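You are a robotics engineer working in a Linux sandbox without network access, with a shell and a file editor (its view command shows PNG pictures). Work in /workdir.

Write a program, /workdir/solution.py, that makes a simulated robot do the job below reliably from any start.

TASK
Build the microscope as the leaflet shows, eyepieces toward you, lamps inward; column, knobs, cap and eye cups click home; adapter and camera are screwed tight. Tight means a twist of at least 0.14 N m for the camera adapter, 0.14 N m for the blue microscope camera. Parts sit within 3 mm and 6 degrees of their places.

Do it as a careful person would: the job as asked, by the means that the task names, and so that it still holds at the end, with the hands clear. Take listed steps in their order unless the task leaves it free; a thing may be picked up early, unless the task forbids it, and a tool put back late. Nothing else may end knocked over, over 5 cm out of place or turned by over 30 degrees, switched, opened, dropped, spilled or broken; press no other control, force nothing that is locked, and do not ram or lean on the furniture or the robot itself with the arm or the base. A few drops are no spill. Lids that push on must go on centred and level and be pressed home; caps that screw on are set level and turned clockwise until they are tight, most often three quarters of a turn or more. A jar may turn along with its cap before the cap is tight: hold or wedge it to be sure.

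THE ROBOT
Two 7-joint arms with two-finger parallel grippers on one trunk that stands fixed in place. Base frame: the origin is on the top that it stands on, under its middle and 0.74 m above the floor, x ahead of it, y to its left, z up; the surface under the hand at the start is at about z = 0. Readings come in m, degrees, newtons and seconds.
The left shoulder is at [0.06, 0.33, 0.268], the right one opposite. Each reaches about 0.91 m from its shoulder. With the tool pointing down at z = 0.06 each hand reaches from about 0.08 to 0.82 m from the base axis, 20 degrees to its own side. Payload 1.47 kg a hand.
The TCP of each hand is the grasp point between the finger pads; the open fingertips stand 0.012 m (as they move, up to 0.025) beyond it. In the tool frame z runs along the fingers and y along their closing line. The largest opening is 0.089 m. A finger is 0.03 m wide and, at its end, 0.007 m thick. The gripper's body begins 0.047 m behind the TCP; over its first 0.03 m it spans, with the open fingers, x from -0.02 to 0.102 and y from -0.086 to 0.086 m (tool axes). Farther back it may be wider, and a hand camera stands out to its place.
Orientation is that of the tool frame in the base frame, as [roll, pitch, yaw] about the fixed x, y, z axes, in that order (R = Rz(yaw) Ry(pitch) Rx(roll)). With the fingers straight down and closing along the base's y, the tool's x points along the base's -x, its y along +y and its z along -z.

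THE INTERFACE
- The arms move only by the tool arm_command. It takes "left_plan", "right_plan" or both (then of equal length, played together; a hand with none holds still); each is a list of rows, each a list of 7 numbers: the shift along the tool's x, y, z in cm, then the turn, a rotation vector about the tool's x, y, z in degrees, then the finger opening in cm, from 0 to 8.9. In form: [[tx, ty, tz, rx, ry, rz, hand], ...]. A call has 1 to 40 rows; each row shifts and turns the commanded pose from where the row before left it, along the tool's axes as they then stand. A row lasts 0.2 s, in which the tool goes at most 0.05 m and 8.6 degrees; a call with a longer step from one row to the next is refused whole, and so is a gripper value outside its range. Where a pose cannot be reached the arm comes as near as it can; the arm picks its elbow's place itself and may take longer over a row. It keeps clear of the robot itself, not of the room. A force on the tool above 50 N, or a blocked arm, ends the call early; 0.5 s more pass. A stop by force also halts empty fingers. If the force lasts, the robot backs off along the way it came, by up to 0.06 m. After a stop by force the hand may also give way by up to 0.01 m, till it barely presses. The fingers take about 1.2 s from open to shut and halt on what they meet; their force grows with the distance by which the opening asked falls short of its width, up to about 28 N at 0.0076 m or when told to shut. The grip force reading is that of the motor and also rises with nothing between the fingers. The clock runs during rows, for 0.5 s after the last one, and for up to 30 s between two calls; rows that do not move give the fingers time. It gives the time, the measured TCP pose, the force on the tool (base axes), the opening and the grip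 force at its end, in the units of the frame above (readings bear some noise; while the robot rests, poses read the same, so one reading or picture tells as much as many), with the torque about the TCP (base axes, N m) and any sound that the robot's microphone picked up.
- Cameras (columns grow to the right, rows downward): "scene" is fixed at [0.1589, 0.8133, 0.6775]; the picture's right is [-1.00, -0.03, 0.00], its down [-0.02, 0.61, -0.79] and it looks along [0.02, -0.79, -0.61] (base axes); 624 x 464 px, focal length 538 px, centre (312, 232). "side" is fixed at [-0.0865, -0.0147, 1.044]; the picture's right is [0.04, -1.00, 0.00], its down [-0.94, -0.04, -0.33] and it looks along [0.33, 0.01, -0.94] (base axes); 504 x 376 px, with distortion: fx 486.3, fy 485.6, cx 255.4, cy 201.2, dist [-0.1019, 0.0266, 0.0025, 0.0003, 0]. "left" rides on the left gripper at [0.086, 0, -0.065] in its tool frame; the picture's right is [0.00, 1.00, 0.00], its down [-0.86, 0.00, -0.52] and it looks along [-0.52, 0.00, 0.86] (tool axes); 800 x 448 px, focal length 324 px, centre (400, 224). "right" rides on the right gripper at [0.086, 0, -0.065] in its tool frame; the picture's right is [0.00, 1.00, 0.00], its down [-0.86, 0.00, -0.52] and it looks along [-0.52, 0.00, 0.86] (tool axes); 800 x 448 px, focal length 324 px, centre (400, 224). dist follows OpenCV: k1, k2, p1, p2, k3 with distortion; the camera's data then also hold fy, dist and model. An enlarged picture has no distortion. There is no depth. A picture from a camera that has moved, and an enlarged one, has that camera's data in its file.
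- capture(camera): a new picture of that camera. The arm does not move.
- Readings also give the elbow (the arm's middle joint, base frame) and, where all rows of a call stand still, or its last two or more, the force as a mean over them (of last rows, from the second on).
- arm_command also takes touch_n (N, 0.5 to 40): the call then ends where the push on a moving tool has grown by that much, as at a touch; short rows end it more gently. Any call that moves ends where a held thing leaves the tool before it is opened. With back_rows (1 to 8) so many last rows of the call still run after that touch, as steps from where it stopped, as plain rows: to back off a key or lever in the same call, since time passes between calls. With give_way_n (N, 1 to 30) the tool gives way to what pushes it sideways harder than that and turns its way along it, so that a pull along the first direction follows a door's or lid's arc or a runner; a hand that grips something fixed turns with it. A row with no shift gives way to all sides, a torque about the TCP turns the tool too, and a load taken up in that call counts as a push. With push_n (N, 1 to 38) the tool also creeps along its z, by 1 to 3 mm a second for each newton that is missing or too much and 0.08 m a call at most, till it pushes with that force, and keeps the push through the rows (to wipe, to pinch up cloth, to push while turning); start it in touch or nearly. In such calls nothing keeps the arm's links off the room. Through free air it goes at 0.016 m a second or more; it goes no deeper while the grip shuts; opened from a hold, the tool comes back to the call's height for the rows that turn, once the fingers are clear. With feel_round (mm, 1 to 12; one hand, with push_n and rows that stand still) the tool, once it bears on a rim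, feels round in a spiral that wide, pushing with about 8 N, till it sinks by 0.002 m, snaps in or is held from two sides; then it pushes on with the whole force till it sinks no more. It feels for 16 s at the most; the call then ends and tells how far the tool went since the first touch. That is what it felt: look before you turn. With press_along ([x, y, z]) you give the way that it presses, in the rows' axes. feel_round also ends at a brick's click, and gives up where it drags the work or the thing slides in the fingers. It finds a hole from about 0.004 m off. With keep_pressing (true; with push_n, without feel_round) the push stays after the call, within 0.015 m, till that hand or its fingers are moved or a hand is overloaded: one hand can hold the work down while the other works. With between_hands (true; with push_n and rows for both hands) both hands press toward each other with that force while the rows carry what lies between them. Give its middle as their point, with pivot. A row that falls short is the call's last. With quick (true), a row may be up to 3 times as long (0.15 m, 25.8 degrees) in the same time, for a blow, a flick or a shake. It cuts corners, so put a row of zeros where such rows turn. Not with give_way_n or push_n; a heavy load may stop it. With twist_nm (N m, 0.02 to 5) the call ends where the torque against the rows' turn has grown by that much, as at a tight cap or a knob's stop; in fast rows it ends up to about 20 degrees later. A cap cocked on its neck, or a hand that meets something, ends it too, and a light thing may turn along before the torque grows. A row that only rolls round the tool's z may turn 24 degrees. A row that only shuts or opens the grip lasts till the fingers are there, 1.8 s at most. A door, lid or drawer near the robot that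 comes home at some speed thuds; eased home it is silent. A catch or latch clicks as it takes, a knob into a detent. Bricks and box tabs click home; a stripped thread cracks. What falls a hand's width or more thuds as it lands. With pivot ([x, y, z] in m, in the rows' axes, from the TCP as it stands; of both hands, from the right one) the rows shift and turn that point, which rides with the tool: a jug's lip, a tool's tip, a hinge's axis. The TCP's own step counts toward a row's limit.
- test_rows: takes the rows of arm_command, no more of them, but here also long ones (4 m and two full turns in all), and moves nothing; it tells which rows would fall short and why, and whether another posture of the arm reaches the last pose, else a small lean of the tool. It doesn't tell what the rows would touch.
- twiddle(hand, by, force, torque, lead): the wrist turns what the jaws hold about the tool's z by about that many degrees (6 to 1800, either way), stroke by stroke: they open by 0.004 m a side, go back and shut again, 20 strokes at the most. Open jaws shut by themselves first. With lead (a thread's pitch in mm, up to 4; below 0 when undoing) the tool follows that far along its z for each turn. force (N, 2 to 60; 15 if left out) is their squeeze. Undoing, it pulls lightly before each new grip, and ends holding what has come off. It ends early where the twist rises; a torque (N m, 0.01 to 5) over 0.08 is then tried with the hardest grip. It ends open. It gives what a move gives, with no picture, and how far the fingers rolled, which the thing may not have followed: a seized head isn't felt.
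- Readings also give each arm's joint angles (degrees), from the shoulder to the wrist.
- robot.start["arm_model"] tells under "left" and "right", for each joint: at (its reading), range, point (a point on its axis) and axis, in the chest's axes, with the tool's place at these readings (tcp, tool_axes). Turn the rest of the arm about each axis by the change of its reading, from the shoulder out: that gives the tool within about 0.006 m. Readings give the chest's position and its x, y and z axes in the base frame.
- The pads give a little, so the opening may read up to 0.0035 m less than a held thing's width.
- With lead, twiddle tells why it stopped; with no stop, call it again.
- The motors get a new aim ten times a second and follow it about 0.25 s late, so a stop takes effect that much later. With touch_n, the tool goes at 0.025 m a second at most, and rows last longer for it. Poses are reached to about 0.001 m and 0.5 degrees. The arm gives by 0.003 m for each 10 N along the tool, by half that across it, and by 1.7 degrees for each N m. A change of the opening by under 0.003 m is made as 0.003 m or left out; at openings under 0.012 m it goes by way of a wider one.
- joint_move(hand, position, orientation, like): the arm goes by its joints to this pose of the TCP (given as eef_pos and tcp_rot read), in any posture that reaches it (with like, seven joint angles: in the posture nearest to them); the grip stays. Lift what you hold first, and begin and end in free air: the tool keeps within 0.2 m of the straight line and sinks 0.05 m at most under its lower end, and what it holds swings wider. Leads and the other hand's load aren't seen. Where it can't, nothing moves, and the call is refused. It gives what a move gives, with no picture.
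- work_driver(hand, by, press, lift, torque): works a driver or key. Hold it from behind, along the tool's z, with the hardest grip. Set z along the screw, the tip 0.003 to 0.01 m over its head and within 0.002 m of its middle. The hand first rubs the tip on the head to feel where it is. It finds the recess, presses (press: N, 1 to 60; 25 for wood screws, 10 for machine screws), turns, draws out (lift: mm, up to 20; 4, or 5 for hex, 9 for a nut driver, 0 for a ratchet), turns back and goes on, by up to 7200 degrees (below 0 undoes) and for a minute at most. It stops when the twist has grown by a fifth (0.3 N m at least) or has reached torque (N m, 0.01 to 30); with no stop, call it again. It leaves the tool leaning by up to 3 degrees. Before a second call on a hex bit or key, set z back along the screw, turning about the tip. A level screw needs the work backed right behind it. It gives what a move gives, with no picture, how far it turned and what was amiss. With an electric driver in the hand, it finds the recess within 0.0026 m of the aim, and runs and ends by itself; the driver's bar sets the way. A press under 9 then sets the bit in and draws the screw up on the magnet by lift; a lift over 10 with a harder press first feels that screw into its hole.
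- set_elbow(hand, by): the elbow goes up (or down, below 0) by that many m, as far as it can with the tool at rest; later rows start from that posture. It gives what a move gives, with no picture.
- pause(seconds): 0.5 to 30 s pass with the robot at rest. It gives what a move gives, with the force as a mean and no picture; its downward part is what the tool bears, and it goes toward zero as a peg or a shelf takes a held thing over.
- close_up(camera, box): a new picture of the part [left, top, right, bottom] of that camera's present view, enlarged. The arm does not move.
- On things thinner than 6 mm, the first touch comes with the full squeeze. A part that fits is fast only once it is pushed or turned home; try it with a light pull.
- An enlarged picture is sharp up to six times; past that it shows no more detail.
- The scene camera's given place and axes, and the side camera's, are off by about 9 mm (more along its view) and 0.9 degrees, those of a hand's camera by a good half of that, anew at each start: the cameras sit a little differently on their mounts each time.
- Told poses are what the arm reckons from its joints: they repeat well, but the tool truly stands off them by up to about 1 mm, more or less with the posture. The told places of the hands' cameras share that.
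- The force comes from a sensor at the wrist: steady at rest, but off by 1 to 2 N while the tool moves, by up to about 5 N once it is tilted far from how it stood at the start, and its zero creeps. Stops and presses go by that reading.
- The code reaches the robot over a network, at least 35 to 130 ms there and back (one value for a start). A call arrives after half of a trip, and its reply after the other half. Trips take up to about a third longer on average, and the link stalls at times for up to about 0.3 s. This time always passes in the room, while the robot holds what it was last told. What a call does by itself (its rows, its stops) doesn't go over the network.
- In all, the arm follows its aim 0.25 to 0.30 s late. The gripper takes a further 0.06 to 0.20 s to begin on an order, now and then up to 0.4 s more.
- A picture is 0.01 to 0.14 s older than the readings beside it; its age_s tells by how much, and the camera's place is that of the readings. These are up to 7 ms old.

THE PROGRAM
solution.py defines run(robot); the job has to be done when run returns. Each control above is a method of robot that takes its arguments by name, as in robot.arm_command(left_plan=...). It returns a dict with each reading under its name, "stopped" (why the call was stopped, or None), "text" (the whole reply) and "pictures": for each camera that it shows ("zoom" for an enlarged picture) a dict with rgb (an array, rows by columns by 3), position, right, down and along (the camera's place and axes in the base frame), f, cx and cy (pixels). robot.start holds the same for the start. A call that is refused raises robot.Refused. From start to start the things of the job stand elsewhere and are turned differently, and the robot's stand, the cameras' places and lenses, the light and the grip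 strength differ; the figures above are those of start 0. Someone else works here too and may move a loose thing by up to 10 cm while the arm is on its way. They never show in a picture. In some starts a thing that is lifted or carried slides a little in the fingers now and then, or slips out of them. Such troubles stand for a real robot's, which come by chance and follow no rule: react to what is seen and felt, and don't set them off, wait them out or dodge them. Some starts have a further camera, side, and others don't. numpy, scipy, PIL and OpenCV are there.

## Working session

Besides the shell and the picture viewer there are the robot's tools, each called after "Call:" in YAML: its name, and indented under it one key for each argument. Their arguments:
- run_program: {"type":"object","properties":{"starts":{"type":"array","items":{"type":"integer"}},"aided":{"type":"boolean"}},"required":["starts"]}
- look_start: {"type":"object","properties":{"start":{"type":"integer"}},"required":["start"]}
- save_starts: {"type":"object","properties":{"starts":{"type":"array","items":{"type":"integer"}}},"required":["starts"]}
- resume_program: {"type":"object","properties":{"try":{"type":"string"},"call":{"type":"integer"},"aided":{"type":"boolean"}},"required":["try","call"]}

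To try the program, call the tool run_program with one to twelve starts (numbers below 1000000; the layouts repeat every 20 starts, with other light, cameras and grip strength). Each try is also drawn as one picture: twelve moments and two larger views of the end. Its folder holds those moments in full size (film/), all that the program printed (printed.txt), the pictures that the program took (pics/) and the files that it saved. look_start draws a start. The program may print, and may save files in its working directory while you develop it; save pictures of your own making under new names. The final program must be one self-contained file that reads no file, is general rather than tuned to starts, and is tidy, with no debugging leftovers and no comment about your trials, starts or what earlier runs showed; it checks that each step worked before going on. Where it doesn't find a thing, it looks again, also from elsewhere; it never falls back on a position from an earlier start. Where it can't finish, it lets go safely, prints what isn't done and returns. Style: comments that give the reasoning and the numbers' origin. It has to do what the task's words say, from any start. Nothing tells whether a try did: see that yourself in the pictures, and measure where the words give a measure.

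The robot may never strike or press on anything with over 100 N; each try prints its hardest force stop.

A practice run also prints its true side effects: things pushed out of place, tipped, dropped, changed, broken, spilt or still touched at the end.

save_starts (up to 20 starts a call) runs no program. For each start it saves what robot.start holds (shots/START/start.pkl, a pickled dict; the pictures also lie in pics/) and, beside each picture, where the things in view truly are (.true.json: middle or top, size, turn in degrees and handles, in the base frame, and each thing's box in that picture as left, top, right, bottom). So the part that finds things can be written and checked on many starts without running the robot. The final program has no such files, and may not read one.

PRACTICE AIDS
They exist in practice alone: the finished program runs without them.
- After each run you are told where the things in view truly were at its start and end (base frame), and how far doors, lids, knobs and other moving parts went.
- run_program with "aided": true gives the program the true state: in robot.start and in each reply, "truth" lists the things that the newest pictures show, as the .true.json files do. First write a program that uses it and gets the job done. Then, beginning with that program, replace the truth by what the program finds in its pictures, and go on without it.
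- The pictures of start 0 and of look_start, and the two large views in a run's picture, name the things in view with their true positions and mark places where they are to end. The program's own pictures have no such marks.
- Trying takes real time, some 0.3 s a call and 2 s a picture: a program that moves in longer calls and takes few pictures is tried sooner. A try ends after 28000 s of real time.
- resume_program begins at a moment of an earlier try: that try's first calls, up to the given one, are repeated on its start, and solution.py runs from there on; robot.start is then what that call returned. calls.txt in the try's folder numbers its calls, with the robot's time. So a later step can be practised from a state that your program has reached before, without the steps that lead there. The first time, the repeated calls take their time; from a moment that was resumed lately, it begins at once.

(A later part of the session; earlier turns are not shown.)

```bash
cd /workdir; sed -n 1,450p src/p8_job.py
```

```text
# ----------------------------------------------------------------------------------------
# The job.
# ----------------------------------------------------------------------------------------

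RESTS, CLICKS, SCREWS, WAITS = range(4)   # how a part is made fast; a knob waits for its fellow


class Seat:
    """Where a part belongs: `at` in the frame of what it's `on`. It goes in by `depth`."""

    def __init__(self, name, kind, on, at, depth, finish=RESTS):
        self.name, self.kind, self.on, self.at, self.depth, self.finish = name, kind, on, at, depth, finish
        # The optics hang far out in front of the column, and a few newtons more unclick it.
        self.steadied = kind in (OBJECTIVE, HEAD, ADAPTER, CAMERA, EYEPIECE, CUP)


SIDES = (("left", 1), ("right", -1))
STEPS = [
    Seat("stage plate", PLATE, "base", shift(), 4),
    *[Seat(f"{side} clip", CLIP, "base", shift(38, 34 * y, 1) @ turn(z=35 * y), 9) for side, y in SIDES[::-1]],
    Seat("column", COLUMN, "base", shift(113), 26, CLICKS),
    Seat("spacer", SPACER, "column", shift(z=26), 152),
    Seat("focus arm", ARM, "column", shift(z=68), 110),
    *[Seat(f"{side} knob", KNOB, "focus arm", shift(-30, 27.5 * y, 22) @ turn(z=90 * y), 9.5, WAITS)
      for side, y in SIDES],
    Seat("column cap", CAP, "column", shift(z=170), 8, CLICKS),
    *[Seat(f"{side} lamp", LAMP, "base", shift(-6, 68 * y) @ turn(z=90 * y), 18) for side, y in SIDES],
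    Seat("objective", OBJECTIVE, "focus arm", shift(-113, 0, 2), 40),
    Seat("head", HEAD, "objective", shift(z=30), 22),
    Seat("camera adapter", ADAPTER, "head", PORT, 6, SCREWS),
    Seat("camera", CAMERA, "camera adapter", shift(z=26), 6, SCREWS),
    *[Seat(f"{side} eyepiece", EYEPIECE, "head", TUBES[side] @ shift(z=-21), 21) for side, _ in SIDES],
    *[Seat(f"{side} eye cup", CUP, f"{side} eyepiece", shift(z=42), 7, CLICKS) for side, _ in SIDES],
]
SEATS = {seat.name: seat for seat in STEPS}

TIGHT = 0.2    # N m: the task's 0.14, and three times the noise of the torque reading
TRIES = 12
NO_ROOM = 50   # the cost of a grasp that would hit something
HEMMED_IN = 8  # that of one with 1.5 mm of room
GONE = "isn't to be seen in its place"


@functools.lru_cache
def hand_points(width, opening):
    """Points on the fingers, so far open and shut on this width, and on the rest of the hand."""
    return np.vstack([fingers(opening).skin(5), fingers(width).skin(5)]), palm(opening).skin(10)


def column_grasp(hand):
    """The tool in the column's frame: from the hand's own side and nearly level, between the focus
    arm and the cap, with the camera underneath and out of the other hand's way."""
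    side = hand.chain.side
    return shift(0, -5 * side, 143) @ facing_down(90 * side) @ turn(y=-75) @ shift(z=-fingertip(20))


class Job(Bench):
    def __init__(self, robot):
        super().__init__(robot)
        self.built = {"base": self.base}
        self.busy = self.hands[0]   # the other hand is parked, or steadies the column
        self.barred = []            # hands and grasps that led nowhere in this step
        self.postures = {}          # those that have been worked out
        self.doubts = []            # what couldn't be made sure of
        self.unheard = 0            # clicks that were given up on

    def home(self, seat):
        """The pose of a seat, as its parent was last seen."""
        return self.built[seat.on].pose @ seat.at

    def seated(self, seat):
        return self.home(seat) @ turn(y=-seat.kind.sags)

    def loose(self, kind):
        return [thing for thing in self.things if thing.kind is kind and thing.parent is None]

    def note_built(self, part, seat):
        part.parent, self.built[seat.name] = self.built[seat.on], part
        self.square_up()

    def square_up(self):
        """Notes each built part as its seat holds it. That tells its depth and its tilt better than
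        a picture does, and leaves it 2 mm of play at most."""
        self.place(self.base, shift(*self.base.pose[:2, 3], BASE.stand) @ turn(z=heading(self.base.pose)))
        for seat in STEPS[:len(self.built) - 1]:
            part, kind = self.built[seat.name], seat.kind
            error, middle = inv(self.seated(seat)) @ part.pose, kind.model.middle
            turned = turn(z=wrap(heading(error), kind.repeat) if kind.repeat else 0)
            aside = np.clip(apply(error, middle) - apply(turned, middle), -2, 2) * (1 - kind.way)
            self.place(part, self.seated(seat) @ shift(*aside) @ turned)

    # --- Choosing a grasp ---

    def kept_free(self, seat):
        """The room that either hand needs to steady the column during this step."""
        return [(model, self.built["column"].pose @ column_grasp(hand))
                for hand in self.hands for model in (fingers(20), palm(20)) if seat.steadied]

    def crowding(self, part, pose, grasp, up, beside=()):
        """The cost of how little room a grasp has, with the part in this pose and a little way up."""
        tool, (tips, back) = pose @ grasp.tool, hand_points(grasp.width, grasp.opening)
        room = (back @ tool[2, :3]).min() + tool[2, 3] - TRAY
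        if room < 0 or (tips @ tool[2, :3]).min() + tool[2, 3] < TRAY + 0.5:
            return NO_ROOM
        tips, back = apply(tool, tips), apply(tool, back)
        if clearance(back, [(NEAR_FOOT, shift(*hand.chain.shoulder[:2])) for hand in self.hands]) < 0:
            return NO_ROOM
        room = min(room, clearance(back, [(part.kind.model, pose)]))
        for rise in (0, 40):
            if room >= 0:
                room = clearance(np.vstack([tips, back]) + rise * up, [*self.bodies(part), *beside], min(room, 10))
        return max(0, (10 - room) / 3) ** 2 + NO_ROOM * (room < 0)

    def choose(self, parts, grasps, ends, outward, seat=None):
        """Which of these parts to take, with which hand and grasp, and to which of these poses,
        which are come to from outward: the choice with most room at both ends, the easiest
        postures and the least change of hands. Gives nothing where there's no room."""
        crowded, options, best = {}, [], (NO_ROOM,)
        beside, way_out = self.kept_free(seat) if seat else [], outward / norm(outward)

        def once(known, label, tool, work, *arguments):
            key = label, *np.round(tool[:3].ravel(), 1)
            if key not in known:
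                known[key] = work(*arguments)
            return known[key]

        def posture(hand, tool, approach):
            return once(self.postures, (hand, *approach), tool, hand.chain.posture, [shift(*approach) @ tool, tool])

        for part, grasp in itertools.product(parts, grasps):
            first, crowding = part.pose @ grasp.tool, self.crowding(part, part.pose, grasp, part.up)
            for end in ends if crowding < NO_ROOM else ():
                last = end @ grasp.tool
                if last[2, 2] < -0.2:   # the fingers still point downward
                    slant = sum((max(0, 135 - lean(tool)) / 15) ** 2 for tool in (first, last))
                    cost = grasp.cost + crowding + slant + 0.3 * (wrap(heading(first) - heading(last)) / 180) ** 2
                    options.append((cost, part, grasp, end, first, last))

        for cost, part, grasp, end, first, last in sorted(options, key=lambda option: option[0]):
            if cost < best[0]:
                cost += once(crowded, grasp.width, last, self.crowding, part, end, grasp, way_out, beside)
            for hand in self.hands if cost < best[0] else ():
                taking = posture(hand, first, 100 * part.up)
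                setting = taking and posture(hand, last, outward)
                if setting:
                    across = max(0, -hand.chain.side * first[1, 3]) / 120   # the other arm may be in the way
                    total = (cost + taking[0] + setting[0] + across ** 2 + 0.5 * (hand is not self.busy)
                             + 3 * bool(beside and hand.steadying)
                             + 10 * self.barred.count((hand, grasp.tool.tobytes())))
                    if seat and seat.finish == SCREWS:   # the first stroke should be a long one
                        total += 8 * (1 - hand.chain.stroke(setting[1][-1]) / 350) ** 2
                    if total < best[0]:
                        best = total, part, hand, grasp, end
        return best[1:]

    # --- Taking a part ---

    def sees(self, part, shots):
        """Measures a part that the hand is coming to. Unless it stands flat it may lean a little."""
        frame, tilt = shift(*part.pose[:3, 3]), 0.7 if part.kind.holder or part.seat else 0.05
        if part.fallen:
            return self.measure(part, shots, frame, (3, 3, 2, 5, 5, 5), CERTAIN)
        return self.measure(part, shots, frame, (3, 3, 0.7, tilt, tilt, 4))

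    def other_way_up(self, part, shot):
        """From afar a dropped thing may look the same either way up. Notes it, if this close look tells otherwise."""
        if part.seat or not part.missed or 15 < lean(part.pose) < 165:
            return False
        middle = shift(*part.kind.model.middle)
        (_, met), (flipped, flipped_met) = (
            self.best_fit(part, pose, [shot], shift(*pose[:3, 3]), (3, 3, 0.1, 0.5, 0.5, 4))
            for pose in (part.pose, part.pose @ middle @ turn(x=180) @ inv(middle)))
        if flipped_met > max(met + 0.1, CERTAIN):
            part.pose = flipped
        return part.pose is flipped

    def come_over(self, hand, part, grasp, opening, steadied=False):
        """Brings the hand over a part and looks at it. Gives the shot, if the part is still there."""
        other, self.busy = self.other(hand), hand
        hand.withdraw()
        if steadied:
            self.steady(other)
        elif not (other.steadying and self.on_own_side(hand, part.pose)):
            self.park(other)
        hand.grip(opening)
        self.travel(hand, shift(*(70 * part.up)) @ part.pose @ grasp.tool, part.pose @ grasp.tool)
        hand.way_out = [hand.pose]
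        shot = hand.look(apply(part.pose, part.kind.model.skin(10)))
        if self.other_way_up(part, shot):
            raise Failure("it lies the other way up")
        return shot if self.sees(part, [shot]) else None

    def on_own_side(self, hand, pose):
        return hand.chain.side * (pose[1, 3] - self.base.pose[1, 3]) > 100

    def pick(self, hand, part, grasp):
        """Grasps a part and lifts it free. It's looked at from above and again between the fingers,
        since someone may have moved it meanwhile."""
        self.barred.append((hand, grasp.tool.tobytes()))
        far = self.come_over(hand, part, grasp, grasp.opening)
        if far:
            tool = part.pose @ grasp.tool
            stopped = hand.move(shift(*(55 * part.up)) @ tool, tool, stride=5, touch_n=6)
            near = hand.look(apply(part.pose, part.kind.model.skin(10)))
        if not (far and self.sees(part, [near]) and self.sees(part, [far, near])):
            self.barred.pop()
            part.lose(part.pose)
            raise Failure("it isn't where it was seen")
        miss = norm((inv(hand.pose) @ part.pose @ grasp.tool)[:3, 3])
        if stopped and miss > 3:   # a touch so near the end is the tray's
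            raise Failure("the hand met something on its way down")
        if miss > 1.2 and not stopped:
            hand.reach(part.pose @ grasp.tool, stride=2)

        hand.grip(part.kind.squeezed)
        if not -5 < hand.width - grasp.width < 3:
            width = hand.width
            hand.grip(grasp.opening)
            part.lose(part.pose)
            raise Failure(f"the fingers closed to {width:.0f} mm instead of {grasp.width:.0f}")
        # The pads centre it and square it, but leave it as it is along their faces.
        hand.hold = twist(untwist(inv(hand.pose) @ part.pose @ grasp.tool) * (1, 0, 1, 0, 1, 0)) @ inv(grasp.tool)
        if part.seat:
            way, length = part.pose[:3, :3] @ part.kind.way, part.seat.depth
        else:
            way, length = UP, part.kind.sunk * (not part.fallen)
            part.source = part.pose
        seat, part.pose, part.seat = part.seat, None, None
        hand.part, hand.grasp, hand.slipped = part, grasp, False
        if hand.nudge(way, [4] * (int(length / 4) + 2), touch_n=25):
            self.let_go(hand, seat)
            raise Failure("it doesn't come away")
        hand.way_out = []

    def take(self, seat):
        """Takes a part for this seat, in a way that suits the seat. If need be, it's moved first."""
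        kind, parts = seat.kind, self.loose(seat.kind)
        for part in parts:
            if part.pose is None:
                self.find_again(part)
            if not (part.seat or part.fallen or kind.holder) and self.hemmed_in(part):
                self.shove(part)
        parts = [part for part in parts if part.seat is seat] or parts   # one that sits wrong is in the way
        home = self.home(seat) @ shift(*(kind.way * (kind.drops + 1)))
        outward = home[:3, :3] @ (kind.way * (seat.depth + 20) + 70 * UP)
        # What stays up only in a socket is stood in its seat, whichever way round it can be.
        rightly, anyhow = (([home @ spin for spin in spins], outward, seat) for spins in (kind.turns, kind.sockets))
        sockets = [] if kind.stands else [rightly, anyhow]
        for moves_left in range(4, -1, -1):
            part, choice = parts[0], self.choose([part for part in parts if not part.fallen], kind.grasps, *rightly)
            choice = choice or part.fallen and self.first_move(part, part.pose, sockets)
            if choice:
                break
            if part.seat or not (part.fallen or self.hemmed_in(part)):
                raise Failure("there's no room to set it in")
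            if not moves_left:
                raise DeadEnd(f"the {seat.name} can't be stood up")
            self.set_up(part, sockets)
        part, hand, grasp, end = choice
        part.turned, part.chances = inv(home) @ end, 2
        self.pick(hand, part, grasp)

    # --- Parts that have fallen, or are hemmed in ---

    def fell_in(self, seat):
        """Looks whether a part that has just been lost over its seat has dropped home.
        One that has stopped in the seat's mouth is noted there, to be taken again."""
        hand, kind, home = self.busy, seat.kind, self.seated(seat)
        mouth = home @ shift(*(kind.way * seat.depth))
        for part in self.loose(kind):
            if part.pose is None and max(norm((pose - mouth)[:2, 3]) for pose in (part.missed[-1], hand.pose)) < 90:
                hand.grip(min(grasp.opening for grasp in kind.grasps))
                shots = [hand.look([*apply(home, kind.model.skin(10)), *apply(mouth, kind.model.skin(10))])]
                starts = [home @ part.turned @ shift(*(kind.way * out)) for out in (0, kind.slack, seat.depth)]
                pose, met = max((self.best_fit(part, start, shots, start, (1, 1, 1, 1, 1, 3)) for start in starts),
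                                key=lambda found: found[1])
                if met > CERTAIN:
                    part.pose, part.seat = pose, seat
                    if seat.finish != SCREWS and norm((pose - home)[:3, 3]) < kind.slack + 2:
                        self.note_built(part, seat)
        return seat.name in self.built

    def free_places(self, part, rests):
        """Poses in which a part can be put down to rest like this. There's sure to be tray between any two
        parts that were laid out on one side of the base; the three most open of those spots serve."""
        kind, others = part.kind, self.bodies(part)
        here = apply(part.pose, kind.model.middle)
        laid = [apply(thing.laid, thing.kind.model.middle) * (1, 1, 0) for thing in self.things[1:]]
        spots = [(one + other) / 2 for one, other in itertools.combinations_with_replacement(laid, 2)
                 if (one[1] > self.base.pose[1, 3]) == (other[1] > self.base.pose[1, 3])]
        best = []
        for spot in sorted(spots, key=lambda spot: norm(spot - here) / 20 - clearance([spot + 20 * UP], others, 120)):
            if len(best) < 3 and all(norm(spot - other) > 50 for other in best):
                best.append(spot)
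        poses = [shift(*spot) @ turn(z=yaw) @ rest for spot in best for yaw in range(0, 360, 45) for rest in rests]
        return self.roomy(part, poses, others)

    def roomy(self, part, poses, others):
        skin = part.kind.model.skin(8)
        return [pose for pose in poses if clearance(apply(pose, skin), others) > 5]

    def first_move(self, part, start, goals):
        """The choice for the first of these goals to which the part can be moved by a pinch, if it lies at start."""
        lies, part.pose = part.pose, start
        choices = (self.choose([part], part.pinches, *goal) for goal in goals if goal[0])
        choice, part.pose = next(filter(None, choices), None), lies
        return choice

    def set_up(self, part, sockets):
        """Stands a part up in its holder or in the open. Where the hand can't tip it so far at one go, it's
        laid on its side in a place from where it can, or from where it goes into one of these sockets. Failing
        that it's tipped over, or laid in the open as it is; and where it can't be taken at all, it's dragged."""
        kind, lies, choice = part.kind, part.pose, None

        def goal(poses, spins=(turn(),)):
            return [pose @ spin for pose in poses for spin in spins], 45 * UP

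        others = [body for body in self.bodies(part) if body[0] is not kind.holder]
        upright = [goal(self.roomy(part, [part.laid @ spin for spin in kind.sockets if part.fallen], others)),
                   goal(self.free_places(part, kind.rests(TRAY, [0])) if kind.stands else [])]
        as_it_is = self.free_places(part, [kind.resting(lies, TRAY)])
        halfway, spins = as_it_is, [turn()]
        if not 60 < lean(lies) < 120:
            halfway, spins = self.free_places(part, kind.rests(TRAY, [90], 90)), kind.spins
        tipped = self.free_places(part, kind.rests(TRAY, [115], 90)) if lean(lies) > 120 else []

        if self.least_crowding(part, lies, part.pinches) < NO_ROOM:
            choice = self.first_move(part, lies, upright)
            if not choice and self.first_move(part, lies, [goal(halfway, spins)]):
                onward = (pose for pose in halfway if self.first_move(part, pose, sockets[1:] + upright))
                choice = self.first_move(part, lies, (goal([pose], spins) for pose in onward))
            choice = choice or self.first_move(part, lies, [goal(tipped, spins), goal(as_it_is)])
        if choice:
            _, hand, grasp, end = choice
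            part.chances = 0
            self.pick(hand, part, grasp)
            self.put_down(hand, end)
        else:
            self.shove(part)

    def hemmed_in(self, part):
        return self.least_crowding(part, part.pose, part.kind.grasps) > HEMMED_IN

    def least_crowding(self, part, pose, grasps):
        return min([NO_ROOM] + [self.crowding(part, pose, grasp, UP) for grasp in grasps])

    def shove(self, part):
        """Drags a part to where there's room round it, with shut fingertips on its top."""
        skin, others = apply(part.pose, part.kind.model.skin(5)), self.bodies(part)
        gap, holds = min(1, clearance(skin, others) - 2), part.pinches if part.fallen else part.kind.grasps

        def cost(way):
            if min(clearance(skin + share * way, others) for share in np.linspace(0.2, 1, 5)) < gap:
                return np.inf
            end = shift(*way) @ part.pose
            astray = norm(end[:3, 3] - part.laid[:3, 3])   # where it was laid out there is tray under it
            return self.least_crowding(part, end, holds[::len(holds) // 40 + 1]) + (norm(way) + astray) / 40

        way = min((length * turn(z=yaw)[:3, 0] for length in (15, 30, 45, 60) for yaw in ANY_WAY), key=cost)
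        top = skin[skin[:, 2] > skin[:, 2].max() - 1].mean(0)
        on_top = [Grasp(inv(part.pose) @ shift(*top) @ press.tool @ shift(z=fingertip(0)), 0, press.cost, spare=0)
                  for press in presses(0, 0)]
        choice = self.choose([part], on_top, [shift(*way) @ part.pose], 70 * UP)
        if not choice:
            part.lose(part.pose)   # it may have been seen wrongly
            raise Failure("there's no room to get at it")
        _, hand, grasp, _ = choice
        if not self.come_over(hand, part, grasp, 0):
            part.lose(part.pose)
            raise Failure("it isn't where it was seen")
        self.touch_down(hand, part, grasp)
        hand.way_out = [shift(*(way + 70 * UP)) @ hand.pose]
        hand.move(shift(*way) @ hand.pose, stride=3, **hand.pushing(-UP, 5))
        part.pose = shift(*way) @ part.pose
        hand.withdraw()

    def touch_down(self, hand, part, grasp):
        hand.reach(shift(*(10 * part.up)) @ part.pose @ grasp.tool, stride=5, touch_n=6)
        hand.move(shift(*(-4 * part.up)) @ part.pose @ grasp.tool, stride=1, touch_n=3)

    # --- Setting it in ---

    def check_hold(self, hand, shot=None):
        """Measures how the part lies between the pads. There it can only slide and swing, and roll by
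        some 4 degrees if it's held by a round piece. Gives the share of its edges that were met."""
        kind = hand.part.kind
        shot = shot or hand.look(apply(hand.pose @ hand.hold, kind.model.skin(10)))
        frame, roll = shot.tool, 0.2
        if kind.rolls is not None:
            piece = hand.hold @ kind.rolls
            frame, roll = frame @ shift(*piece[:3, 3]) @ turn(y=np.degrees(np.arctan2(piece[0, 2], piece[2, 2]))), 4
        expected = len(self.in_view(hand.part, shot.tool @ hand.hold, shot))

        def fitted(pose, spread, **options):
            return refine(kind.model, pose, [shot], frame, (*spread, roll), self.bodies(), expected=expected, **options)

        rolled = [frame @ turn(z=angle) @ inv(frame) @ shot.tool @ hand.hold
                  for angle in (0, 4, -4) if abs(angle) <= roll]
        best, met = max((fitted(pose, (0.4, 0.3, 0.4, 0.2, 0.5), reaches=(2, 1, 0.5, 0.5)) for pose in rolled),
                        key=lambda found: found[1])
        hold = inv(shot.tool) @ best
        for swung, slid in itertools.product((0, 10, -10), (0, 4, 8, 12, -4)):
            if met < 0.85:
                pose, pose_met = fitted(shift(z=-slid) @ shot.tool @ turn(y=swung) @ hold, (2, 0.3, 3, 0.3, 6))
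                if pose_met > max(met, LIKELY) + 0.1:
                    best, met = pose, pose_met
        hand.hold = inv(shot.tool) @ best
        return met

    def let_go(self, hand, seat=None):
        """Opens the fingers and backs away from what they held."""
        part, hand.part = hand.part, None
        part.pose, part.seat = hand.pose @ hand.hold, seat
        hand.grip(hand.grasp.opening - 2)
        hand.way_out = [shift(*(part.up * max(70, part.seat.depth if part.seat else 0))) @ hand.pose]

    def steady(self, hand):
        """Takes hold of the column and leans on it. Its click comes undone at about 1.7 N m, and the optics'
        weight makes up to 1.3 of that. Drawing it back by 10 N bears as much; pushing down keeps the base put."""
        column = self.built["column"]
        if not hand.steadying:
            self.other(hand).withdraw()
            hand.withdraw()
            hand.grip(40)
            tool = column.pose @ column_grasp(hand)
            self.travel(hand, tool @ shift(z=-55), tool)
            hand.way_out = [hand.pose]
            shot = hand.look(points_round(apply(column.pose, (0, 0, 143)), 35))
            seen, met = self.best_fit(column, column.pose, [shot], column.pose, (2, *[0.1] * 5))
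            ahead = apply(inv(column.pose), seen[:3, 3])[0] * (met > LIKELY)   # from its side only that shows
            hand.reach(column.pose @ shift(ahead + 1) @ column_grasp(hand), stride=5, touch_n=4)
            hand.idle = hand.force
            hand.grip(0)
            if abs(hand.width - 20) > 4:
                hand.grip(40)
                raise Failure("the fingers missed the column")
            hand.steadying = True
        load = 10 * column.pose[:3, 0] - 13 * UP
        if self.link.sounds[-1:] == ["pop"]:   # if that was the column, it clicks home again at 17 to 20 N
            hand.bear(load - 10 * UP, hand.idle, 0.22)
        hand.bear(load, hand.idle, 0.22)
        # Unless the robot is told to keep it up, the push is let off whenever the other hand is stopped.
        hand.rest(keep_pressing=True, **hand.pushing(load / norm(load), norm(load) - hand.idle @ load / norm(load)))

    def sees_parent(self, seat, shots):
        """Measures what the seat is on."""
        parent = self.built[seat.on]
        mouth = self.home(seat) @ shift(*(seat.kind.way * seat.depth))
```

```bash
cd /workdir; sed -n 451,900p src/p8_job.py
```

```text
        return self.measure(parent, shots, shift(*mouth[:3, 3]), (3, 3, 0.7, 0.1, 0.1, 1))

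    def put(self, hand, seat):
        """Carries the part to its seat, sets it in, makes it fast and lets go of it."""
        part, kind = hand.part, seat.kind

        def held(out, up=0):   # a part that sags would jam, so it goes in tipped the other way
            return self.home(seat) @ part.turned @ shift(*(kind.way * out + up * UP)) @ turn(y=1.5 * kind.sags)

        def tool(out, up=0):
            return held(out, up) @ inv(hand.hold)

        def about_mouth():
            return apply(self.home(seat), points_round(kind.way * seat.depth, 40))

        other = self.other(hand)
        self.square_up()
        if not other.steadying:
            self.park(other)
        # The steep view from far tells where the seat is, and the slanted one from near how high.
        above = tool(seat.depth + 20, 70)
        view = self.viewpoint(hand, self.built[seat.on], above, about_mouth().mean(0), self.kept_free(seat))
        self.travel(hand, view, above, tool(0))
        if seat.steadied:
            self.steady(other)
        shots = [hand.look(about_mouth())]
        if not self.sees_parent(seat, shots):
            self.find_stand()
            raise Failure(f"the {seat.on} isn't where it was")
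        hand.reach(tool(seat.depth + 20, 65))
        hand.way_out = [hand.pose]
        hand.reach(tool(seat.depth + 20, 40), tool(seat.depth + 18), stride=5, touch_n=6)
        shots.append(hand.look([*about_mouth(), *apply(hand.pose @ hand.hold, kind.model.skin(10))]))
        self.sees_parent(seat, shots)
        self.check_hold(hand, shots[-1])
        hand.reach(tool(seat.depth + 11), stride=3, touch_n=5)
        hand.way_out.insert(0, hand.pose)
        if kind.squeezed:   # rubber settles between the pads, so it's measured once more
            self.check_hold(hand)
        way = self.home(seat)[:3, :3] @ kind.way
        if seat.finish == SCREWS:
            hand.creep(tool(seat.depth + 2), way)
            self.screw(hand, way)
        else:
            self.slide_in(hand, held(kind.drops), way, seat.depth - kind.drops, kind.slack)
        if seat.finish == CLICKS and not kind.squeezed:   # a soft part would slide up between the pads
            self.push(hand, -way, kind.clicks_at, 1)
        self.let_go(hand, seat)
        self.note_built(part, seat)
        hand.withdraw()

    def slide_in(self, hand, home, way, depth, slack):
        """Slides the part to this pose, from over a mouth that lies `depth` out along the way. The arm
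        follows a quarter of a second late, so it creeps wherever a touch is to be expected."""
        gentle = hand.part.kind.gentle

        def off():
            return (hand.pose @ hand.hold)[:3, 3] - home[:3, 3]

        def over_mouth(gap, aside=0):
            return shift(*((depth + gap) * way + aside)) @ home @ inv(hand.hold)

        def on_rim():
            return off() @ way > max(slack, depth - 4)

        def arrived():
            return -5 < off() @ way < slack and norm(np.cross(off(), way)) < 7

        def lower(touch):
            out, rows = off() @ way, []
            while out > -6:
                rows.append(4 if 9 < out < depth - 4 else 1)
                out -= rows[-1]
            hand.nudge(-way, rows, touch_n=touch)

        hand.creep(over_mouth(2), way)
        lower(gentle)
        if on_rim():   # it may have shifted between the pads
            hand.nudge(way, [3] * 3)
            self.check_hold(hand)
            hand.reach(over_mouth(10), stride=3)
            hand.creep(over_mouth(2), way)
            lower(gentle)
        for angle in (0, 180, 60, 240, 120, 300):
            if on_rim():   # it's tried a little to each side
                hand.nudge(way, [2] * 2)
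                hand.creep(over_mouth(1.5, apply(turn(*(way * angle)), 1.3 * np.cross(way, home[:3, 1]))), way, 2)
                lower(gentle)
        if on_rim():   # then the robot feels round, which rocks the stand more
            hand.rest(feel_round=4, **hand.pushing(-way, gentle))
            lower(gentle)
        for tilt in (0, 1.4, -2.8, 1.4):
            if not arrived():
                self.check_hold(hand)
            if off() @ way > slack and not on_rim():   # it jams if it's cocked, so it's rocked under a light push
                pivot = hand.pose @ shift(*hand.hold[:3, 3])
                if tilt:
                    rocked = pivot @ turn(y=tilt) @ inv(pivot) @ hand.pose
                    hand.move(rocked, stride=0.5, **hand.pushing(-way, gentle / 2))
                lower(gentle + 1)
        if not arrived():
            raise Failure(f"it ends {norm(off()):.0f} mm from home")

    def put_down(self, hand, pose):
        """Sets the part down on the tray, or in its holder there."""
        part = hand.part
        sunk = part.kind.sunk * (part.in_holder(pose) and lean(part.kind.righted(pose)) < 10)

        def tool(up):
            return shift(z=up) @ pose @ inv(hand.hold)

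        if not self.on_own_side(hand, pose):
            self.park(self.other(hand))
        self.travel(hand, tool(sunk + 40), tool(0), tool(75))
        hand.way_out = [hand.pose]
        self.check_hold(hand)
        hand.move(tool(sunk + 11), stride=4, touch_n=6)
        with contextlib.suppress(Failure):   # wherever it has come to bear, it's looked at before it's taken again
            self.slide_in(hand, pose, UP, sunk, 3)
        self.let_go(hand)
        part.pose = part.kind.righted(pose)
        hand.withdraw()

    # --- Making it fast ---

    def unclicked(self):
        """How many of the joints that click have not been heard to, or have been heard to come undone."""
        finishes = [SEATS[name].finish for name in self.built if name in SEATS]
        due = finishes.count(CLICKS) + 2 * (finishes.count(WAITS) == 2)
        return due - self.link.sounds.count("snap") + self.link.sounds.count("pop") - self.unheard

    def push(self, hand, way, forces, coming=0):
        """Presses harder and harder till something clicks, unless all is clicked already, with
        so many clicks coming besides. After each stop the hand eases off by itself."""
        snaps = self.link.sounds.count("snap")
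        for force in forces:
            if self.unclicked() + coming > 0 and self.link.sounds.count("snap") == snaps:
                hand.nudge(way, [1] * int(4 + 0.7 * force), touch_n=force)   # arm and stand give 0.6 mm a newton

    def press(self, seat):
        """Presses a part that sits in its seat home, with the fingertips."""
        part = self.built[seat.name]
        choice = self.choose([part], seat.kind.presses, [part.pose], 70 * part.up, seat)
        if not choice:
            raise Failure(f"there's no room to press the {seat.name}")
        _, hand, grasp, _ = choice
        self.barred.append((hand, grasp.tool.tobytes()))
        if not self.come_over(hand, part, grasp, grasp.width, seat.steadied):
            self.find_stand()
            self.look_for_stray(seat)
            raise Failure(f"the {seat.name} {GONE}")
        self.touch_down(hand, part, grasp)
        # A tube stands off the head's axis, so a push along it would turn the head; this one aims inward.
        inward = self.base.pose[:3, 1] * apply(inv(self.base.pose), part.pose[:3, 3])[1] / -300
        self.push(hand, inward - part.up, [force + 4 for force in seat.kind.clicks_at])
        hand.withdraw()
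        self.square_up()

    def press_knobs(self):
        """Presses both knobs home at once. Pressed from one side, the base would slide away, so
        each hand's shut fingers lean on one knob's face and the two pushes are kept alike."""
        knobs = [self.built[f"{hand.name} knob"] for hand in self.hands]
        ways = [-knob.pose[:3, 0] for knob in knobs]

        def tool(knob, out, up=0):
            return (knob.pose @ shift(17.5 + out, 0, up) @ facing_down() @ turn(y=-30)
                    @ shift(PAD, 0, -fingertip(0)))

        def advance(*steps):
            self.link.call("arm_command", **{f"{hand.name}_plan": hand.rows(hand.along(way, lengths))
                                             for hand, way, lengths in zip(self.hands, ways, steps)})

        for hand, knob in sorted(zip(self.hands, knobs), key=lambda pair: pair[0] is not self.busy):
            hand.grip(0)
            self.travel(hand, tool(knob, 50, 40), tool(knob, 0))
            hand.way_out = [tool(knob, 35)]
        for hand, knob, way in zip(self.hands, knobs, ways):
            hand.reach(tool(knob, 8))
            hand.nudge(way, [1] * 14, touch_n=2)
        for _ in range(30):
            pushes = np.array([-hand.force @ way for hand, way in zip(self.hands, ways)])
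            if self.unclicked() <= 0 or pushes.max() > 32:
                break
            advance(*[(step, 0, 0) for step in 0.8 + np.clip(0.15 * (pushes[::-1] - pushes), -0.8, 0.8)])
        advance(*[[-2] * 10] * 2)
        for hand in self.hands:
            hand.withdraw()

    def secure(self, seat):
        """Presses what may not be clicked till all is. That is this step's part, unless something
        was last heard to come undone: that is most likely the column."""
        top = SEATS["column cap" if "column cap" in self.built else "column"]
        own = [seat] if seat.finish in (CLICKS, WAITS) else []
        for suspect in own * (self.link.sounds[-1:] != ["pop"]) + [top, *own, top, SEATS["right knob"]]:
            if self.unclicked() > 0 and suspect.name in self.built:
                self.press_knobs() if suspect.finish == WAITS else self.press(suspect)
        if self.unclicked() > 0:
            self.doubts.append(f"a click is missing since the {seat.name}")
        self.unheard += self.unclicked()

    def screw(self, hand, way):
        """Sets the part on its thread and turns it, stroke by stroke, till it's tight. The least
        offset from the thread's axis would rock the stand, so the part finds the thread by itself,
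        between loosened fingers, and the wrist gives way while it turns."""
        def roll(step, count, **options):
            return hand.send([(0, 0, 0, 0, 0, step)] * int(count), **options)

        def take_hold():
            hand.grip(0)
            if hand.width < width - 5:
                hand.part.lose(hand.pose)
                hand.part = None
                hand.grip(hand.grasp.opening)
                raise Failure("it's gone from its thread")

        def tighten():
            """The head sits loose in the objective, and turns along at 0.009 N m for each newton that it
            bears; it weighs 5 N. The thread is 22 mm behind its axis, so a push to the left holds it, too."""
            hand.bear(3 * self.base.pose[:3, 1] - 14 * way, idle_force, 0.45)
            for _ in range(12):
                roll(1, 2)
                twist_now = hand.reading("moment") @ way - idle_twist
                if twist_now > TIGHT:
                    break
            hand.bear(np.zeros(3), idle_force, 0.45)
            return twist_now > TIGHT

        width = hand.width
        hand.grip(width + 4)
        hand.nudge(-way, [1] * 4)
        idle_force, idle_twist, height = hand.force, hand.reading("moment") @ way, hand.pose[2, 3]
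        take_hold()
        turned, caught = 0, False
        for _ in range(12):
            if hand.chain.stroke(hand.joints) < 70:
                if not caught and not hand.nudge(way, [0.5] * 12, touch_n=2):
                    raise Failure("it doesn't catch its thread")
                caught = True
                back, pose = 90 * int((hand.chain.stroke(-hand.joints) - 10) / 90), hand.pose
                hand.grip(1.3 * width + 8)   # clear of a square's corners
                roll(-22.5, back / 22.5)
                hand.reach(shift(z=height - turned / 360 - pose[2, 3]) @ pose @ turn(z=-back))   # 1 mm a turn
                take_hold()
            ahead = hand.chain.stroke(hand.joints)
            # Running down takes about 0.04 N m; then the twist rises by 0.015 N m a degree.
            stopped = roll(4, (ahead - 40) / 4, push_n=2, give_way_n=1.5, twist_nm=0.08)
            turned += ahead - hand.chain.stroke(hand.joints)
            if stopped and tighten():
                if turned > 250:
                    return
                roll(-6, turned / 6 + 5)
                raise Failure("it jams at the start of its thread")
        self.doubts.append(f"the {hand.part.kind.name} doesn't get tight")

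    # --- Checking, and trying again ---

    def misfit(self, seat, shots):
        """What these shots show to be wrong with a part in its seat. The limits are the task's
        3 mm and 6 degrees, less what a measurement may be off."""
        part = self.built[seat.name]
        pose = part.pose
        self.sees_parent(seat, shots)
        part.pose = pose
        if not self.measure(part, shots, pose, (1, 1, 1, 0.7, 0.7, 3)):
            return GONE
        error = inv(self.seated(seat)) @ part.pose
        # Its depth was felt as it went in, and a picture from along its way tells that less well.
        off = norm((apply(error, seat.kind.model.middle) - seat.kind.model.middle) * (1 - 0.4 * seat.kind.way))
        if seat.kind in (CLIP, LAMP) and abs(heading(error)) > 3.5:
            return f"is turned by {heading(error):.0f} degrees"
        if off > (2.6 if seat.finish == RESTS else 5) or lean(error) > 4:
            return f"sits {off:.1f} mm and {lean(error):.0f} degrees off"
        return None

    def confirm(self, hand, seat):
        """Looks at the part now that the fingers are off it, and from the side too if it seems wrong."""
        part, start = self.built[seat.name], hand.pose
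        around = apply(part.pose, points_round(part.kind.model.middle, part.kind.model.radius + 12))
        shots = [hand.look(around)]
        wrong = self.misfit(seat, shots)
        for aside in (50, -50) if wrong else ():
            pose = start @ shift(0, aside, -25)
            if hand.chain.posture([start, pose]) and self.room_at(hand, pose) > 15:
                hand.reach(pose)
                return self.misfit(seat, shots + [hand.look(around)])
        return wrong

    def look_for_stray(self, seat):
        """If the last part that was built is found lying about, its step begins anew."""
        part, stray = self.built[seat.name], Thing(seat.kind)
        if seat is STEPS[len(self.built) - 2] and self.look_round(stray, part.pose):
            del self.built[seat.name]
            part.pose, part.seat, part.parent = stray.pose, None, None
            raise Failure("it has fallen out of its place")

    def astray(self):
        """How far the head is turned anticlockwise, and how far it stands to the left of the stage.
        It sits loose in the objective, and the focus arm has a degree of play on the column."""
        error = inv(self.base.pose) @ self.built["head"].pose
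        return heading(error), error[1, 3]

    def look_at_head(self):
        """Measures the head against the base, in one picture from in front and above. Gives whether it's there."""
        hand, head = self.busy, self.built["head"]
        poses = {yaw: self.base.pose @ shift(-10, 0, 340) @ facing_down(180 + yaw) for yaw in (0, 30, -30, 60, -60)}
        yaw = min(poses, key=lambda yaw: (hand.chain.posture([poses[yaw]]) or [np.inf])[0] + abs(yaw) / 30)
        self.travel(hand, poses[yaw])
        shots = [hand.look([*apply(head.pose, HEAD.model.skin(20)), *apply(self.base.pose, points_round(UP, 80))])]
        if not self.measure(head, shots, head.pose, (1.5, 1.5, 0.7, 0.1, 0.1, 3)):
            return False
        pose = head.pose
        self.measure(self.base, shots, self.base.pose, (1, 1, 0.3, 0.01, 0.01, 0.3))
        self.place(head, pose)
        return True

    def nudge_head(self, hand, beyond):
        """Sets both fingertips on the flat of the head's flank, and carries it round to where it belongs.
        They have to go round with it: a straight push locks by the pads' friction."""
        head, side, (turned, aside), opening = self.built["head"], hand.chain.side, self.astray(), 29
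        tool = (head.pose @ shift(7, 28 * side, 40) @ facing_down(90 * side) @ turn(y=-78)
                @ shift(PAD, 0, -fingertip(opening)))
        tool = tool @ shift(z=clearance(apply(tool, fingers(opening).skin(2)), [(HEAD.model, head.pose)]))
        carry = head.pose @ shift(0, -side * (beyond + max(0, side * aside))) @ turn(z=-turned) @ inv(head.pose)
        self.busy = hand
        self.steady(self.other(hand))
        hand.grip(opening)
        self.travel(hand, tool @ shift(z=-50), tool)
        hand.way_out = [hand.pose]
        hand.reach(tool @ shift(z=-8), stride=5, touch_n=3)
        hand.move(tool @ shift(z=4), stride=1, touch_n=2)
        start = hand.pose
        hand.way_out.insert(0, carry @ start @ shift(z=-15))
        hand.move(*[start @ twist(share * untwist(inv(start) @ carry @ start)) for share in np.linspace(0.1, 1, 10)],
                  touch_n=9)
        hand.withdraw()

    def straighten_head(self, seat):
        """Screwing, and pushing into the tubes, may have turned the head or swung it aside.
        A push that falls short is made deeper the next time: the stand gives, too."""
        for beyond in (1.5, 2, 2.5, 3, 3, None):
            if seat is STEPS[-1]:   # in the end it has to stand so with the hands off
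                self.other(self.busy).withdraw()
            self.secure(seat)
            self.find_stand()
            turned, aside = self.astray()
            if abs(turned) < 2.5 and abs(aside) < 2.5:
                return
            if beyond:
                self.nudge_head(self.busy if abs(turned) >= 2.5 else self.hands[int(aside < 0)], beyond)
        self.doubts.append("the head may not stand straight")

    def find_stand(self):
        """Finds the base again, and with it all that is built on it."""
        if "head" in self.built and self.look_at_head():
            return
        self.fixtures.append(UNSEEN)
        try:
            shots = self.sweep(spots_round(self.base.pose), points_round(apply(self.base.pose, (20, 0, 60)), 130))
        finally:
            self.fixtures.pop()
        if shots and not self.measure(self.base, shots, self.base.pose, (3, 3, 0.5, 0.01, 0.01, 2)):
            for pose in Overview(shots).find(BASE, []):
                self.place(self.base, pose)
        self.square_up()
        if "head" in self.built:
            self.measure(self.built["head"], shots, self.built["head"].pose, (2, 2, 1, 0.1, 0.1, 5))

    def recover(self, hand):
        """Brings a hand into free air and sees whether it still has its part. A part that keeps
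        missing its seat is put back, to be taken in another way."""
        part, pose, slipped = hand.part, hand.pose, hand.slipped
        hand.slipped = False
        try:
            hand.withdraw()
            if part:
                hand.rest()
                # The fingers don't shut on rubber, so there only a look tells.
                if hand.width < 3 or part.kind.squeezed and self.check_hold(hand) < 0.5:
                    part.lose(pose)
                    hand.part = None
                    return
                part.chances -= not slipped
                if part.chances <= 0:
                    self.put_down(hand, part.source)
        except Failure as failure:
            print(f"While backing out: {failure}.")

    def do(self, seat):
        """One step of the leaflet, tried again where it goes wrong."""
        self.barred.clear()
        retakes = 2
        for tried in range(TRIES):
            try:
                if tried % 4 == 3:   # what keeps going wrong may come from a stand that has slid
                    self.find_stand()
                if seat.name not in self.built:
                    if not (self.busy.part or self.fell_in(seat)):
                        self.take(seat)
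                    if self.busy.part:
                        self.put(self.busy, seat)
                    wrong = self.confirm(self.busy, seat)
                    if wrong == GONE:
                        self.look_for_stray(seat)
                    elif wrong and seat.finish in (RESTS, WAITS) and retakes and self.unclicked() <= 0:
                        retakes -= 1
                        self.built.pop(seat.name).parent = None
                        raise Failure(f"it {wrong}")
                    if wrong and seat.finish in (RESTS, SCREWS):   # of the others the click tells
                        self.doubts.append(f"the {seat.name} {wrong}")
                    self.square_up()
                self.secure(seat)
                if seat.name in ("head", "camera", STEPS[-1].name):
                    self.straighten_head(seat)
                return
            except DeadEnd:
                raise
            except Failure as failure:
                print(f"The {seat.name}: {failure}.")
                for hand in (self.busy, self.other(self.busy)):
                    self.recover(hand)
        raise Failure(f"the {seat.name} couldn't be fitted in {TRIES} tries")

    def clear_hands(self):
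        """Puts down what is still held, and takes both hands away."""
        for hand in (self.busy, self.other(self.busy)):
            try:
                if hand.part:
                    self.put_down(hand, hand.part.source)
                self.park(hand)
            except Failure as failure:
                print(f"The {hand.name} hand stays where it is: {failure}.")


def run(robot):
    job = Job(robot)
    try:
        job.survey()
        for seat in STEPS:
            job.do(seat)
    except Failure as failure:
        print(f"Stopping: {failure}.")
    job.clear_hands()
    if job.unclicked() > 0:
        job.doubts.append("something was heard to come undone in the end")
    undone = [seat.name for seat in STEPS if seat.name not in job.built]
    print(f"Not done: {', '.join(undone)}." if undone else "All parts are fitted.")
    for doubt in job.doubts:
        print(f"Not sure: {doubt}.")
```

```bash
cd /workdir; diff src_041/p4_arm.py src/p4_arm.py; diff src_041/p7_bench.py src/p7_bench.py | head -230
```

```text
1a2
> 
65,68c66,70
<         toward the wall close by on the right. The forearm sticks out 100 mm along the elbow's axis."""
<         _, points, axes = self.forward(joints)
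<         to_mast = 125 - norm(apply(inv(MAST), self.bones(joints))[:, :2]).min()
<         to_wall = self.shoulder[1] - points[3, 1] + 100 * (abs(axes[3, 1]) - 1)
---
>         toward the wall close by on the right. The forearm sticks out 100 mm along the elbow's axis,
>         and 30 mm round the wrist."""
>         (_, points, axes), bones = self.forward(joints), self.bones(joints)
>         to_mast = 125 - norm(apply(inv(MAST), bones)[:, :2]).min()
>         to_wall = self.shoulder[1] - 100 - min(points[3, 1] - 100 * abs(axes[3, 1]), bones[:, 1].min() - 30)
70a73,85
>     def stances(self, first, last):
>         """Yields the postures on the way of a swing, 4 degrees apart, and how far along each is. The TCP goes
>         where evenly turned joints take it, but the robot may hold the tool's tilt between those at the ends."""
>         ups = np.array([self.forward(end)[0][2, :3] for end in (first, last)])   # in the tool's axes
>         for share in np.linspace(0, 1, int(np.abs(last - first).max() / 4) + 3):
>             joints = first + share * (last - first)
>             yield share, joints
>             pose = self.forward(joints)[0]
>             tipped = np.degrees(np.cross((1 - share, share) @ ups, pose[2, :3]))
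>             levelled = self.solve(pose @ turn(*tipped), joints) if norm(tipped) > 2 else None
>             if levelled is not None:
>                 yield share, levelled
> 
93c108
<                 if joints is None or joints[5] < 5:   # the wrist stays bent the usual way
---
>                 if joints is None or joints[5] < 5 or self.overreach(joints) > 0:   # the wrist stays bent the usual way
132c147,148
<         self.part, self.hold = None, None   # what it holds, and that part's pose in the tool frame
---
>         self.part, self.grasp = None, None   # what it holds, and how it took that
>         self.hold = None             # that part's pose in the tool frame
175c191,192
<             stopped = self.outcome(self.link.call("arm_command", **{f"{self.name}_plan": rows[first:first + 40]}, **options))
---
>             plan = {f"{self.name}_plan": rows[first:first + 40]}
>             stopped = self.outcome(self.link.call("arm_command", **plan, **options))
179a197,200
>     def along(self, way, lengths):
>         """Steps of these lengths along a way given in the base frame."""
>         return np.outer(lengths, np.r_[self.pose[:3, :3].T @ way, 0, 0, 0])
> 
181,183c202
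<         """Goes along a way given in the base frame, by rows of these lengths."""
<         along = self.pose[:3, :3].T @ way
<         return self.send([np.r_[along * length, 0, 0, 0] for length in [*lengths, 0, 0]], **options)
---
>         return self.send(self.along(way, [*lengths, 0, 0]), **options)
231a251,254
>     def reach_warily(self, goal):
>         """What the hand holds may have stuck, or have swung round between the pads."""
>         self.reach(goal, **({"stride": 4, "touch_n": 15} if self.part else {}))
> 
233c256
<         """Goes back out into free air; warily while it holds something, which may have stuck."""
---
>         """Goes back out into free air."""
239c262
<             self.reach(self.way_out[0], **({"stride": 4, "touch_n": 15} if self.part else {}))
---
>             self.reach_warily(self.way_out[0])
9a10
> NEAR_FOOT = Model(Round(95, (0, 330)))   # no hand works in there, where the arm has to fold up oddly
52,53c53,54
<     def grasps(self):
<         return self.kind.pinches(tuple(self.pose[2, :3].round(2))) if self.fallen else self.kind.grasps
---
>     def pinches(self):
>         return self.kind.pinches(tuple(self.pose[2, :3].round(2)))
58a60,70
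>     def in_holder(self, pose):
>         return bool(self.kind.holder) and norm((pose - self.laid)[:2, 3]) < 8
> 
>     def unlikely(self, pose):
>         """Whether a close look has missed it in this pose, or it couldn't stay up like that."""
>         model, pose = self.kind.model, self.kind.righted(pose)
>         if self.missed and not self.kind.stands and lean(pose) < 25 and not self.in_holder(pose):
>             return True
>         return any(model.distance(apply(inv(other) @ pose, model.skin(5))).max() < 4
>                    and abs(lean(other) - lean(pose)) < 45 for other in self.missed)
> 
100,101c112
<         """Yields free ways to a pose, the shortest first: (how far to rise, swings, how far to sink).
<         A swing goes by the joints, so it's followed here in steps of 4 degrees."""
---
>         """Yields free ways to a pose, the shortest first: (how far to rise, swings, how far to sink)."""
104,105c115,117
<         apart = min(140 + margin, *[norm(chain.bones(end)[:, None] - bones).min() - 10 for end in (hand.joints, joints)])
<         beyond = max(3, chain.overreach(hand.joints) + 1)
---
>         at_ends = min(norm(chain.bones(end)[:, None] - bones).min() for end in (hand.joints, joints))
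>         apart = min(140 + margin, at_ends - 10)
>         beyond = max(20 - 0.8 * margin, chain.overreach(hand.joints) + 1)   # the wall lies some 25 mm beyond
109,110c121
<             for share in np.linspace(0, 1, int(np.abs(last - first).max() / 4) + 3):
<                 angles = first + share * (last - first)
---
>             for share, angles in chain.stances(first, last):
157c168
<                             hand.reach(poses[0])
---
>                             hand.reach_warily(poses[0])
235c246
<             for thing, pose in zip(alike, view.find(kind, others, len(alike), levels, alike[0].missed)):
---
>             for thing, pose in zip(alike, view.find(kind, others, len(alike), levels, alike[0].unlikely)):
```

```bash
cd /workdir; grep -n "def nudge_head" -A42 src_041/p8_job.py; wc -l runs/047_start19/log.txt; grep -n "The \|Stopping\|While\|Not " runs/047_start19/log.txt | head -40
```

```text
717:    def nudge_head(self, hand, beyond):
718-        """Pushes with both fingertips on the flat of the head's flank, till that is so far beyond where it
719-        belongs. This turns the head square to them, and swings the focus arm over."""
720-        head, side, (turned, aside) = self.built["head"], hand.chain.side, self.astray()
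721-        straight, opening = head.pose @ shift(0, -aside) @ turn(z=-turned), 29
722-        tool = (straight @ shift(7, 28 * side, 40) @ facing_down(90 * side) @ turn(y=-78)
723-                @ shift(PAD, 0, -fingertip(opening)))
724-        tool = tool @ shift(z=clearance(apply(tool, fingers(opening).skin(2)), [(HEAD.model, straight)]))
725-        sticks_out = max(0, side * aside) + abs(turned) / 2
726-        self.busy = hand
727-        self.steady(self.other(hand))
728-        hand.grip(opening)
729-        self.travel(hand, tool @ shift(z=-50 - sticks_out), tool)
730-        hand.way_out = [hand.pose]
731-        hand.reach(tool @ shift(z=-8 - sticks_out), stride=5, touch_n=3)
732-        hand.move(tool @ shift(z=beyond), stride=1, touch_n=7)
733-        hand.withdraw()
734-
735-    def straighten_head(self, seat):
736-        """Screwing, and pushing into the tubes, may have turned the head or swung it aside. The arm's play
737-        takes up the first 2 mm of a push to turn it, and a push that falls short is made deeper the next time."""
738-        pushed = []
739-        for _ in range(6):
740-            if seat is STEPS[-1]:   # in the end it has to stand so with the hands off
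741-                self.other(self.busy).withdraw()
742-            self.secure(seat)
743-            self.find_stand()
744-            turned, aside = self.astray()
745-            if abs(turned) > 3:
746-                hand, beyond = self.hands[int(turned < 0)], 2.5
747-            elif abs(aside) > 2.5:
748-                hand, beyond = self.hands[int(aside < 0)], 1
749-            else:
750-                return
751-            self.nudge_head(hand, beyond + pushed.count((hand, beyond)))
752-            pushed.append((hand, beyond))
753-        self.doubts.append("the head may not stand straight")
754-
755-    def find_stand(self):
756-        """Finds the base again, and with it all that is built on it."""
757-        if "head" in self.built and self.look_at_head():
758-            return
759-        self.fixtures.append(UNSEEN)
305 runs/047_start19/log.txt
84:78 PRINT The right clip: it slipped in the fingers.
140:139 PRINT The right clip: it is turned by 12 degrees.
203:203 PRINT The left clip: it isn't where it was seen.
224:223 PRINT The left clip: it isn't where it was seen.
236:235 PRINT The left clip: it isn't where it was seen.
259:260 PRINT The left clip: it isn't where it was seen.
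272:273 PRINT The left clip: it isn't where it was seen.
288:285 PRINT The left clip: it isn't where it was seen.
291:287 PRINT The left clip: no free way for the right hand.
292:287 PRINT The left clip: no free way for the right hand.
293:287 PRINT The left clip: no free way for the right hand.
294:287 PRINT The left clip: no free way for the right hand.
295:287 PRINT The left clip: no free way for the right hand.
296:287 PRINT The left clip: no free way for the right hand.
```

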